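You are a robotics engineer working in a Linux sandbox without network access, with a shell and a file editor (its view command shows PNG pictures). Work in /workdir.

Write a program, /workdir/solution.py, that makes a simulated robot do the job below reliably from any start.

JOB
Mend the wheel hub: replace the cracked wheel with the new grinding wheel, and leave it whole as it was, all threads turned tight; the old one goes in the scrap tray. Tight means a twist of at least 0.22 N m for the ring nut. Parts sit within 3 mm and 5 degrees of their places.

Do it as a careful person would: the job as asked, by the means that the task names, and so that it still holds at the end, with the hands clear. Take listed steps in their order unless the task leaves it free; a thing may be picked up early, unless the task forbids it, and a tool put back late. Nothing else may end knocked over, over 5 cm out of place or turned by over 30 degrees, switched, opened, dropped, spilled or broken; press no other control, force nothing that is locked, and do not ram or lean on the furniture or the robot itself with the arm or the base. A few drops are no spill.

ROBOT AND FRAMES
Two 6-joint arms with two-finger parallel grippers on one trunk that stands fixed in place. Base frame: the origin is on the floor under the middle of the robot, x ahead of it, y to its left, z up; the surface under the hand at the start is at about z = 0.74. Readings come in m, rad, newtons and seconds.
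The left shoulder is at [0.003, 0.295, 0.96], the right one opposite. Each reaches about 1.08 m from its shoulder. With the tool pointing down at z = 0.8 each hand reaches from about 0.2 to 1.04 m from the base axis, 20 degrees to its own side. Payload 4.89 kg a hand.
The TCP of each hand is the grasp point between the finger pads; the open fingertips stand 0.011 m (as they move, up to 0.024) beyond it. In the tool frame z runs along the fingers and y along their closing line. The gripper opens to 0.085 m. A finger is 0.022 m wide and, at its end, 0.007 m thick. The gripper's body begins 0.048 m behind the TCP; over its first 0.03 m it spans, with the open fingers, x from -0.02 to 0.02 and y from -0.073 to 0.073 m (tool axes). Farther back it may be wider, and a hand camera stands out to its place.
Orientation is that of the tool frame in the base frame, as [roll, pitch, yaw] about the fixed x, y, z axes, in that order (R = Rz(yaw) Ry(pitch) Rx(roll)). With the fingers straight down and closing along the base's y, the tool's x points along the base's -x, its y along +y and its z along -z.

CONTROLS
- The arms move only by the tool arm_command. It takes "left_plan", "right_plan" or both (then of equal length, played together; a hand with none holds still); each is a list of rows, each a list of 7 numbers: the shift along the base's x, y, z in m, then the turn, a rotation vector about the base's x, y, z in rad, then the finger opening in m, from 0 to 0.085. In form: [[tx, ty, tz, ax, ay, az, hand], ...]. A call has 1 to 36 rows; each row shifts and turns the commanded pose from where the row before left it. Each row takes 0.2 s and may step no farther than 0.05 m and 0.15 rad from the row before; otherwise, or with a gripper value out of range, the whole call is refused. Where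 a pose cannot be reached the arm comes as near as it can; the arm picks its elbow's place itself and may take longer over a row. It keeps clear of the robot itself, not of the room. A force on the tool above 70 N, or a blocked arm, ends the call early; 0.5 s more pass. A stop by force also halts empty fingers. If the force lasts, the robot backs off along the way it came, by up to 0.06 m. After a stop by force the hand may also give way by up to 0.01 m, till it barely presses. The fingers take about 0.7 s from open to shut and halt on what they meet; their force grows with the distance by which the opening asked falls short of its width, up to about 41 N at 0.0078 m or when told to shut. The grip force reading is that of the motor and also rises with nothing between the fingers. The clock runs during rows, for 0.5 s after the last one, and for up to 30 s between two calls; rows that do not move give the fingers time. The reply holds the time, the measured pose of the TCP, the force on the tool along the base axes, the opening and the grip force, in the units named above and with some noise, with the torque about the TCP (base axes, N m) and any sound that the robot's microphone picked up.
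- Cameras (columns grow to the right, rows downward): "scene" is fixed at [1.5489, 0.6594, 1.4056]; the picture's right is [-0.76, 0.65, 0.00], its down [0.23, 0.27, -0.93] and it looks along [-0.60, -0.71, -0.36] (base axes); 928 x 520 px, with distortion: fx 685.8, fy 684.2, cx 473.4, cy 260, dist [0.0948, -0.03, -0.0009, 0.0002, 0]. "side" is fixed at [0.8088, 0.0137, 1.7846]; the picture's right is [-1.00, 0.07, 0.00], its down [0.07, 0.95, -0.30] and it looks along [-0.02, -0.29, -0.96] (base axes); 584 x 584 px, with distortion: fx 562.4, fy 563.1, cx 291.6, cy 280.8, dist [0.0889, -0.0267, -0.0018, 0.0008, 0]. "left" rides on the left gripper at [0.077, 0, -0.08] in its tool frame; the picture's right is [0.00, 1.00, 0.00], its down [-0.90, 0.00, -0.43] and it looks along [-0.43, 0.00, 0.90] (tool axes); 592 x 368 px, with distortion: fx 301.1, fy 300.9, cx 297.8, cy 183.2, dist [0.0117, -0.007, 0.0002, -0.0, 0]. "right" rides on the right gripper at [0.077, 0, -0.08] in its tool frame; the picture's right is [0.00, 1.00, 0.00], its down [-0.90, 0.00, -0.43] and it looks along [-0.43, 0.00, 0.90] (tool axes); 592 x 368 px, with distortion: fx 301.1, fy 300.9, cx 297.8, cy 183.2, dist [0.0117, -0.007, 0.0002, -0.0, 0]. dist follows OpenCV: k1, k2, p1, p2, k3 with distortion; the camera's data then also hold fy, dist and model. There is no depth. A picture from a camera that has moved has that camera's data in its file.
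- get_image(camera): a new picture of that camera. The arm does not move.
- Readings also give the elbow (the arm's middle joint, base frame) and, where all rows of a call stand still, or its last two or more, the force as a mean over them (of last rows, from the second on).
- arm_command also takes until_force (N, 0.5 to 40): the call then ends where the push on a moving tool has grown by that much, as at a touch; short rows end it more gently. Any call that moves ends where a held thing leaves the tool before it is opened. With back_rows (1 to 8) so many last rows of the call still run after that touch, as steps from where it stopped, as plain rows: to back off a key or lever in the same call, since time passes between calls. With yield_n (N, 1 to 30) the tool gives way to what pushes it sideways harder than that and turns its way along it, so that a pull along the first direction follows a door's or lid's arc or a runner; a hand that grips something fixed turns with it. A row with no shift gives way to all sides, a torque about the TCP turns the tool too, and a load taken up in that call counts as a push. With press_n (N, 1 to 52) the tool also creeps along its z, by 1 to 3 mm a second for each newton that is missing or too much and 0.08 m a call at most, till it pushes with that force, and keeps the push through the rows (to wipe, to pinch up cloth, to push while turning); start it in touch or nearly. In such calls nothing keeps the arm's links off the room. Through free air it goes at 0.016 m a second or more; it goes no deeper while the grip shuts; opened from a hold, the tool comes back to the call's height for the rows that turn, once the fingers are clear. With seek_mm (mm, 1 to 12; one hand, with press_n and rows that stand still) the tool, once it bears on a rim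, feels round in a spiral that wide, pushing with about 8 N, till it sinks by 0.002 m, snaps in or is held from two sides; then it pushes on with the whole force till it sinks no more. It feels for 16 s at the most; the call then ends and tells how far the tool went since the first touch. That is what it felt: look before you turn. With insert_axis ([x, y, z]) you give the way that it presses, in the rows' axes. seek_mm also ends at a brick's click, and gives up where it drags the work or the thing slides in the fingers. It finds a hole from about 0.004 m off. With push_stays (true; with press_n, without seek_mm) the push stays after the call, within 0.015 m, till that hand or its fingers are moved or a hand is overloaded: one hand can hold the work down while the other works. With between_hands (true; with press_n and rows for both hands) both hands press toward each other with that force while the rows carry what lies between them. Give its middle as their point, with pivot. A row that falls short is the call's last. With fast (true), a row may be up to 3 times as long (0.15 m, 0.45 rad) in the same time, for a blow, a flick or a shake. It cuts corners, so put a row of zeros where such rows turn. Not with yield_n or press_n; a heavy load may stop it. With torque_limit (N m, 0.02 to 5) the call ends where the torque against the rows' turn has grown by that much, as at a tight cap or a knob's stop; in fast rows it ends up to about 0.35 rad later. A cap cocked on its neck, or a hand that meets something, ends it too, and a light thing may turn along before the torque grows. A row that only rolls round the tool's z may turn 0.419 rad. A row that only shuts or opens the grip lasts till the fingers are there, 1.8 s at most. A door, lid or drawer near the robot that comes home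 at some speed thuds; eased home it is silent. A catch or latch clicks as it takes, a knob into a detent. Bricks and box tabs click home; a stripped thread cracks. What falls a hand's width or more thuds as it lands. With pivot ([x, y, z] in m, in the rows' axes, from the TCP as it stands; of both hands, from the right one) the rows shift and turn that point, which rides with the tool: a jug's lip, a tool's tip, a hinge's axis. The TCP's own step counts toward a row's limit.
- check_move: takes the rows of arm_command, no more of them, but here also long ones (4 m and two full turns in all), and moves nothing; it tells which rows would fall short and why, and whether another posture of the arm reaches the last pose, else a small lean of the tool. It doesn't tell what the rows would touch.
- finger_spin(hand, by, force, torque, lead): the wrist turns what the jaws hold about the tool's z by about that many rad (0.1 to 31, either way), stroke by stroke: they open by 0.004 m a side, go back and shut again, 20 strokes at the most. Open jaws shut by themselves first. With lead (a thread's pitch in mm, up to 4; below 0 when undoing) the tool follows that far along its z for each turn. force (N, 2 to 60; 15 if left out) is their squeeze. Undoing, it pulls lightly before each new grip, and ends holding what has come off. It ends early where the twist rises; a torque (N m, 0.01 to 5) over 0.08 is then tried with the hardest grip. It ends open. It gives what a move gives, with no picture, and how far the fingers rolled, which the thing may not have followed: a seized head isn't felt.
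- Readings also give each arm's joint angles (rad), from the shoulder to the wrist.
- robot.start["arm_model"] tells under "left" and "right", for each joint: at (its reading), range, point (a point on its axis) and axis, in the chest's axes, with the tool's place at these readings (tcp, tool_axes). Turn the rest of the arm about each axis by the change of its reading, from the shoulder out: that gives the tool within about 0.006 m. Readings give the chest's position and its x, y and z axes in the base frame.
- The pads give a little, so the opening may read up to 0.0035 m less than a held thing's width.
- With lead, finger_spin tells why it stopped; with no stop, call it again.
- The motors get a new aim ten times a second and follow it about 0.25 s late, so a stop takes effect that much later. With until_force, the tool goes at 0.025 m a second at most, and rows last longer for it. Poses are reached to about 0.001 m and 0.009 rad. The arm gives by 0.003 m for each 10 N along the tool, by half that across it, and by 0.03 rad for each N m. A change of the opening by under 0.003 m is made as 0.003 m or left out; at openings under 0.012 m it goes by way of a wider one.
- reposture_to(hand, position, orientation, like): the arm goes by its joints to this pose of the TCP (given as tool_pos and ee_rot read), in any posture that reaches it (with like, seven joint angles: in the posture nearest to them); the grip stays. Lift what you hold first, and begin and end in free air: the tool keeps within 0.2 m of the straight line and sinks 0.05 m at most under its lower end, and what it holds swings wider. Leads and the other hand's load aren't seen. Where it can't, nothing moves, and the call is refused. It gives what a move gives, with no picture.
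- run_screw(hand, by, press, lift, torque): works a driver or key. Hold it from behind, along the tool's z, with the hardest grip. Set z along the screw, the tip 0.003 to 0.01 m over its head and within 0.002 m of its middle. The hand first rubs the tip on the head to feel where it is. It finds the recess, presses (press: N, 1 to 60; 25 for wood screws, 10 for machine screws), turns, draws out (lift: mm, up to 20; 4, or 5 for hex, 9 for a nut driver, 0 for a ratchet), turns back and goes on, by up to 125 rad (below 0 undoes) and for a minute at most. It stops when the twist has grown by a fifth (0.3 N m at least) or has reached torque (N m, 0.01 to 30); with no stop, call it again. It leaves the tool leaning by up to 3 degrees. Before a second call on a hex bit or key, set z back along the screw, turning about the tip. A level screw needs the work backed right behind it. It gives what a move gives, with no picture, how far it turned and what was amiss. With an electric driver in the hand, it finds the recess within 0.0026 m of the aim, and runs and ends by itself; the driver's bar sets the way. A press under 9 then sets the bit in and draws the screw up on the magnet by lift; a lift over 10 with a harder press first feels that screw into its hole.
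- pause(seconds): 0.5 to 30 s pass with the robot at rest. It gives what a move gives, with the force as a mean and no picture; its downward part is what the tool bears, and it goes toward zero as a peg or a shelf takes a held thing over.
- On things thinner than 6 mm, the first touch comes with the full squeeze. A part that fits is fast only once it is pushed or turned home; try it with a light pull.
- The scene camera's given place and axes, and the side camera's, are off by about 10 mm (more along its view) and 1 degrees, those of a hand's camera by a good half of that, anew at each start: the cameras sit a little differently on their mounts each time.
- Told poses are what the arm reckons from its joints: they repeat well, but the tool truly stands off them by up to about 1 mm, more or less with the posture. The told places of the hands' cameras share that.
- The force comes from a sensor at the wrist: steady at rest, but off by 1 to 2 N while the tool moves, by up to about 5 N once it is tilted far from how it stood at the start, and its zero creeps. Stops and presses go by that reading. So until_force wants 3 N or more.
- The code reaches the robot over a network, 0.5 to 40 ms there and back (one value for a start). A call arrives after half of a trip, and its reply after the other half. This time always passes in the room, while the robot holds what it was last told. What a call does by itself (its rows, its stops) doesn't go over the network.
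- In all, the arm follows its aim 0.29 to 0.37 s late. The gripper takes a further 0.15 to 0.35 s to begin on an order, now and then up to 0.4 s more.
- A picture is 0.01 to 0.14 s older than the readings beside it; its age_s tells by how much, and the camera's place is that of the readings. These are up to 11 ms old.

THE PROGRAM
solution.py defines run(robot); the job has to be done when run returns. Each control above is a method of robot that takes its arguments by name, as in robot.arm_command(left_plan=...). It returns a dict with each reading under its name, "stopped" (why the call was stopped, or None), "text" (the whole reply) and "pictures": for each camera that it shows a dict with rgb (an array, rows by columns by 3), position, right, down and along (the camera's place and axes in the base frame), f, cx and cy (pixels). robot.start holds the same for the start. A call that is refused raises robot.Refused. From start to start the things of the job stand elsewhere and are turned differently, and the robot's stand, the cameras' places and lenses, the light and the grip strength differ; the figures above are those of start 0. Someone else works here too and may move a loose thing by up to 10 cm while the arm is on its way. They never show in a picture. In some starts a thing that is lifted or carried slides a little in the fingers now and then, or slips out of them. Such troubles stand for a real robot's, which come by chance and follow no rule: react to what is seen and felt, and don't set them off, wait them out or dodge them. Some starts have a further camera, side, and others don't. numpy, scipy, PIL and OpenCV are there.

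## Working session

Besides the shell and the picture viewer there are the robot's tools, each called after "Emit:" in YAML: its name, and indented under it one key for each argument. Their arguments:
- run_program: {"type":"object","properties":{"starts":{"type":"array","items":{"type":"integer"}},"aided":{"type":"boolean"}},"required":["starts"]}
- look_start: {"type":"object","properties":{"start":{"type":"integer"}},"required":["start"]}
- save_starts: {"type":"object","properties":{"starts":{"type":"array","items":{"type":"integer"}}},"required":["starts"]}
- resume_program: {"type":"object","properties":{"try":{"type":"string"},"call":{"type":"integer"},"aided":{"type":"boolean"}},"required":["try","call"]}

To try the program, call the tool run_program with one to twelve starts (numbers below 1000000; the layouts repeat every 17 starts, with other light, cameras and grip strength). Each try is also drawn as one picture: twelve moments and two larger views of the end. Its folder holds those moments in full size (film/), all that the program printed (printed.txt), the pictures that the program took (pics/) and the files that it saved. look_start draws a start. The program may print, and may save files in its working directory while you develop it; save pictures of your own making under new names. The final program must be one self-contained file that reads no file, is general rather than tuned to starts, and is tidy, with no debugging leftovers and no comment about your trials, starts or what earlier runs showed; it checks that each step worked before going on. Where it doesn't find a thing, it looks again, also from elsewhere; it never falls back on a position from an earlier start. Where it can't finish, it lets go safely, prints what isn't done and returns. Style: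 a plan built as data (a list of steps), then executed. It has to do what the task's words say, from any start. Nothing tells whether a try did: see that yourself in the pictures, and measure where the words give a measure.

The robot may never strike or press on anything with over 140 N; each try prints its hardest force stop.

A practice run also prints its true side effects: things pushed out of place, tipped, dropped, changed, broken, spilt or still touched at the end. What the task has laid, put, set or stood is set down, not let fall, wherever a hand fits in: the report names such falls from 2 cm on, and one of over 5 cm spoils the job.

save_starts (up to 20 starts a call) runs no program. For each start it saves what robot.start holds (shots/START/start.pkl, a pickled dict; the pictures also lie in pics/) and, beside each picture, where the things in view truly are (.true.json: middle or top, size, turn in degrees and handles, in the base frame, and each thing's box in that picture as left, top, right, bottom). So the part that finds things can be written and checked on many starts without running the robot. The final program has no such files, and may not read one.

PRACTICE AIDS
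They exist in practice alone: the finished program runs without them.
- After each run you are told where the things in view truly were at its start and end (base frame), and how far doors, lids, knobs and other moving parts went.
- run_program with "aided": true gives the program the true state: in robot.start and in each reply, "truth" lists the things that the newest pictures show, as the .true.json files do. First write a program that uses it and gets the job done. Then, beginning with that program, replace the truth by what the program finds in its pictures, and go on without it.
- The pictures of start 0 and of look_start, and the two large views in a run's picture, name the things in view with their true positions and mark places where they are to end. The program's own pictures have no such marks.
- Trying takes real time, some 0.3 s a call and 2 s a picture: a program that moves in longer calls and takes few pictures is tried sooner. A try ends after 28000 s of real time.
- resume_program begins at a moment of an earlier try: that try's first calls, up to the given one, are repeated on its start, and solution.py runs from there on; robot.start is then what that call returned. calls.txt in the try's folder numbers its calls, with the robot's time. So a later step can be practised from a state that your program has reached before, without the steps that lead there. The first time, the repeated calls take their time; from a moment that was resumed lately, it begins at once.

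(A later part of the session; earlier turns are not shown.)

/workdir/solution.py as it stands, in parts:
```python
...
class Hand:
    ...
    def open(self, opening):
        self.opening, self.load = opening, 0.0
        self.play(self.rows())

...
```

```bash
cd /workdir && md5sum solution.py && wc -l solution.py && python -c "import ast;ast.parse(open('solution.py').read());print('parses')" && grep -nE "open\(|pickle|imwrite|np\.save|np\.load|truth" solution.py | head; ls runs | tail -20; ls runs/056_start5017 runs/056_start5017/film; cat runs/056_start5017/printed.txt | tail -60; ls runs/056_start5017/pics | tail -30
```

```text
a3b00578a2c3ee34531e027831390915  solution.py
1922 solution.py
parses
748:    def open(self, opening):
757:        self.open(width - .008)
858:            hand.open(.085)
1003:        self.hand.open(.085)
1071:        hand.open(part.width + .018)
1135:        self.hand.open(part.width + .018)
1151:            hand.open(min(width + .011, .085))
1155:                hand.open(min(width + .011, .085))
1256:                    hand.open(min(hand.load + .018, .085))
1306:            hand.open(opening)
054_start45
054_start48
054_start49
055_start5001
055_start5002
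055_start5003
055_start5004
055_start5005
055_start5006
055_start5007
055_start5008
055_start5009
055_start5010
055_start5011
055_start5012
056_start5013
056_start5014
056_start5015
056_start5016
056_start5017
runs/056_start5017:
calls.txt
film
film.png
pics
printed.txt
solution.py

runs/056_start5017/film:
00_0s.png
01_29s.png
02_65s.png
03_89s.png
04_115s.png
05_163s.png
06_209s.png
07_293s.png
08_383s.png
09_477s.png
10_663s.png
11_708s.png
The nut slipped out of the fingers; looking for it.
The nut holds a twist of 0.39 N m.
The new wheel is on, the hub is whole and tight, and the old wheel is in the tray.
214_right.json
214_right.png
244_right.json
244_right.png
258_right.json
258_right.png
263_right.json
263_right.png
266_right.json
266_right.png
286_right.json
286_right.png
321_right.json
321_right.png
338_right.json
338_right.png
357_right.json
357_right.png
374_right.json
374_right.png
390_right.json
390_right.png
407_right.json
407_right.png
483_right.json
483_right.png
499_right.json
499_right.png
518_right.json
518_right.png
```

View /workdir/runs/056_start5017/film.png

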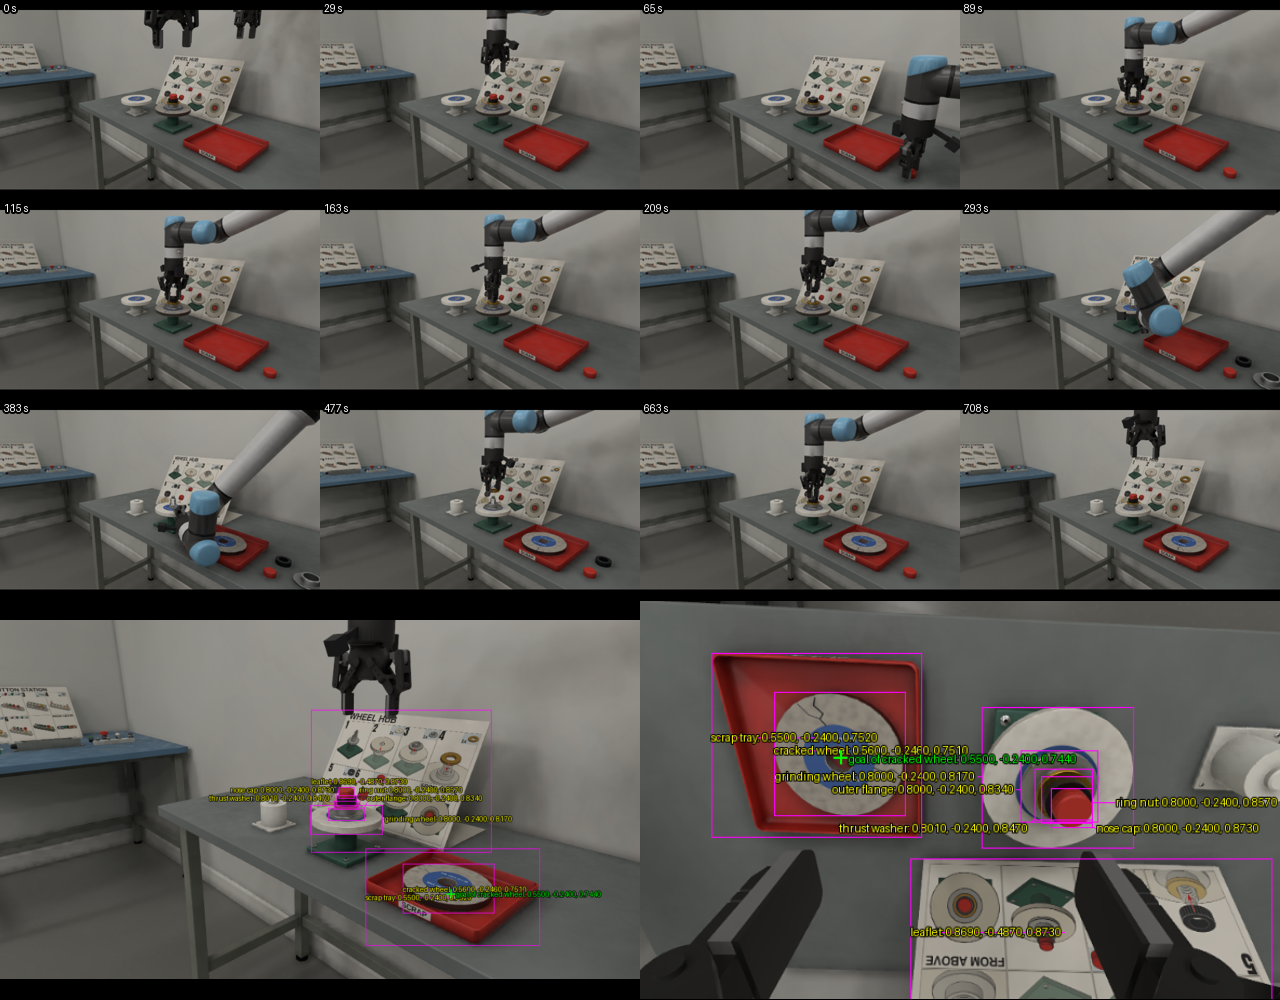

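View /workdir/runs/056_start5017/pics/499_right.png

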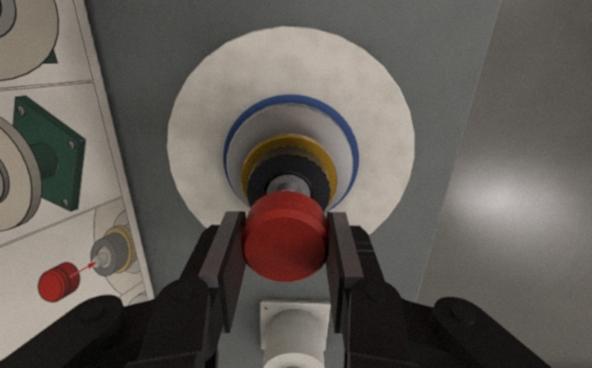

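```bash
cd /workdir && for d in runs/055_start50* runs/056_start50*; do echo "== $d $(md5sum < $d/solution.py | cut -c1-8)"; cat $d/printed.txt; done; ls runs/056_start5017/pics | grep png | tr '\n' ' '
```

```text
== runs/055_start5001 a3b00578
The nut holds a twist of 0.71 N m.
The new wheel is on, the hub is whole and tight, and the old wheel is in the tray.
== runs/055_start5002 a3b00578
The flange slipped out of the fingers; looking for it.
The nut holds a twist of 0.39 N m.
The new wheel is on, the hub is whole and tight, and the old wheel is in the tray.
== runs/055_start5003 a3b00578
The nut holds a twist of 0.41 N m.
The new wheel is on, the hub is whole and tight, and the old wheel is in the tray.
== runs/055_start5004 a3b00578
The nut holds a twist of 0.39 N m.
The new wheel is on, the hub is whole and tight, and the old wheel is in the tray.
== runs/055_start5005 a3b00578
The nut holds a twist of 0.41 N m.
The new wheel is on, the hub is whole and tight, and the old wheel is in the tray.
== runs/055_start5006 a3b00578
The old wheel isn't where it should be; looking for it.
The flange slipped out of the fingers; looking for it.
The nut holds a twist of 0.40 N m.
The new wheel is on, the hub is whole and tight, and the old wheel is in the tray.
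== runs/055_start5007 a3b00578
The nut holds a twist of 0.40 N m.
The new wheel is on, the hub is whole and tight, and the old wheel is in the tray.
== runs/055_start5008 a3b00578
The nut holds a twist of 0.41 N m.
The new wheel is on, the hub is whole and tight, and the old wheel is in the tray.
== runs/055_start5009 a3b00578
The nut holds a twist of 0.39 N m.
The new wheel is on, the hub is whole and tight, and the old wheel is in the tray.
== runs/055_start5010 a3b00578
The nut holds a twist of 0.39 N m.
The new wheel is on, the hub is whole and tight, and the old wheel is in the tray.
== runs/055_start5011 a3b00578
The washer slipped out of the fingers; looking for it.
The flange slipped out of the fingers; looking for it.
The washer slipped out of the fingers; looking for it.
The nut holds a twist of 0.39 N m.
The new wheel is on, the hub is whole and tight, and the old wheel is in the tray.
== runs/055_start5012 a3b00578
The washer slipped out of the fingers; looking for it.
The nut holds a twist of 0.39 N m.
The new wheel is on, the hub is whole and tight, and the old wheel is in the tray.
== runs/056_start5013 a3b00578
The nut holds a twist of 0.41 N m.
The new wheel is on, the hub is whole and tight, and the old wheel is in the tray.
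== runs/056_start5014 a3b00578
The nut holds a twist of 0.40 N m.
The new wheel is on, the hub is whole and tight, and the old wheel is in the tray.
== runs/056_start5015 a3b00578
The nut holds a twist of 0.39 N m.
The new wheel is on, the hub is whole and tight, and the old wheel is in the tray.
== runs/056_start5016 a3b00578
The nut holds a twist of 0.39 N m.
The new wheel is on, the hub is whole and tight, and the old wheel is in the tray.
== runs/056_start5017 a3b00578
The nut slipped out of the fingers; looking for it.
The nut holds a twist of 0.39 N m.
The new wheel is on, the hub is whole and tight, and the old wheel is in the tray.
000_left.png 000_right.png 000_scene.png 000_side.png 008_right.png 013_right.png 017_right.png 022_right.png 027_right.png 031_right.png 139_right.png 144_right.png 148_right.png 214_right.png 244_right.png 258_right.png 263_right.png 266_right.png 286_right.png 321_right.png 338_right.png 357_right.png 374_right.png 390_right.png 407_right.png 483_right.png 499_right.png 518_right.png 
```

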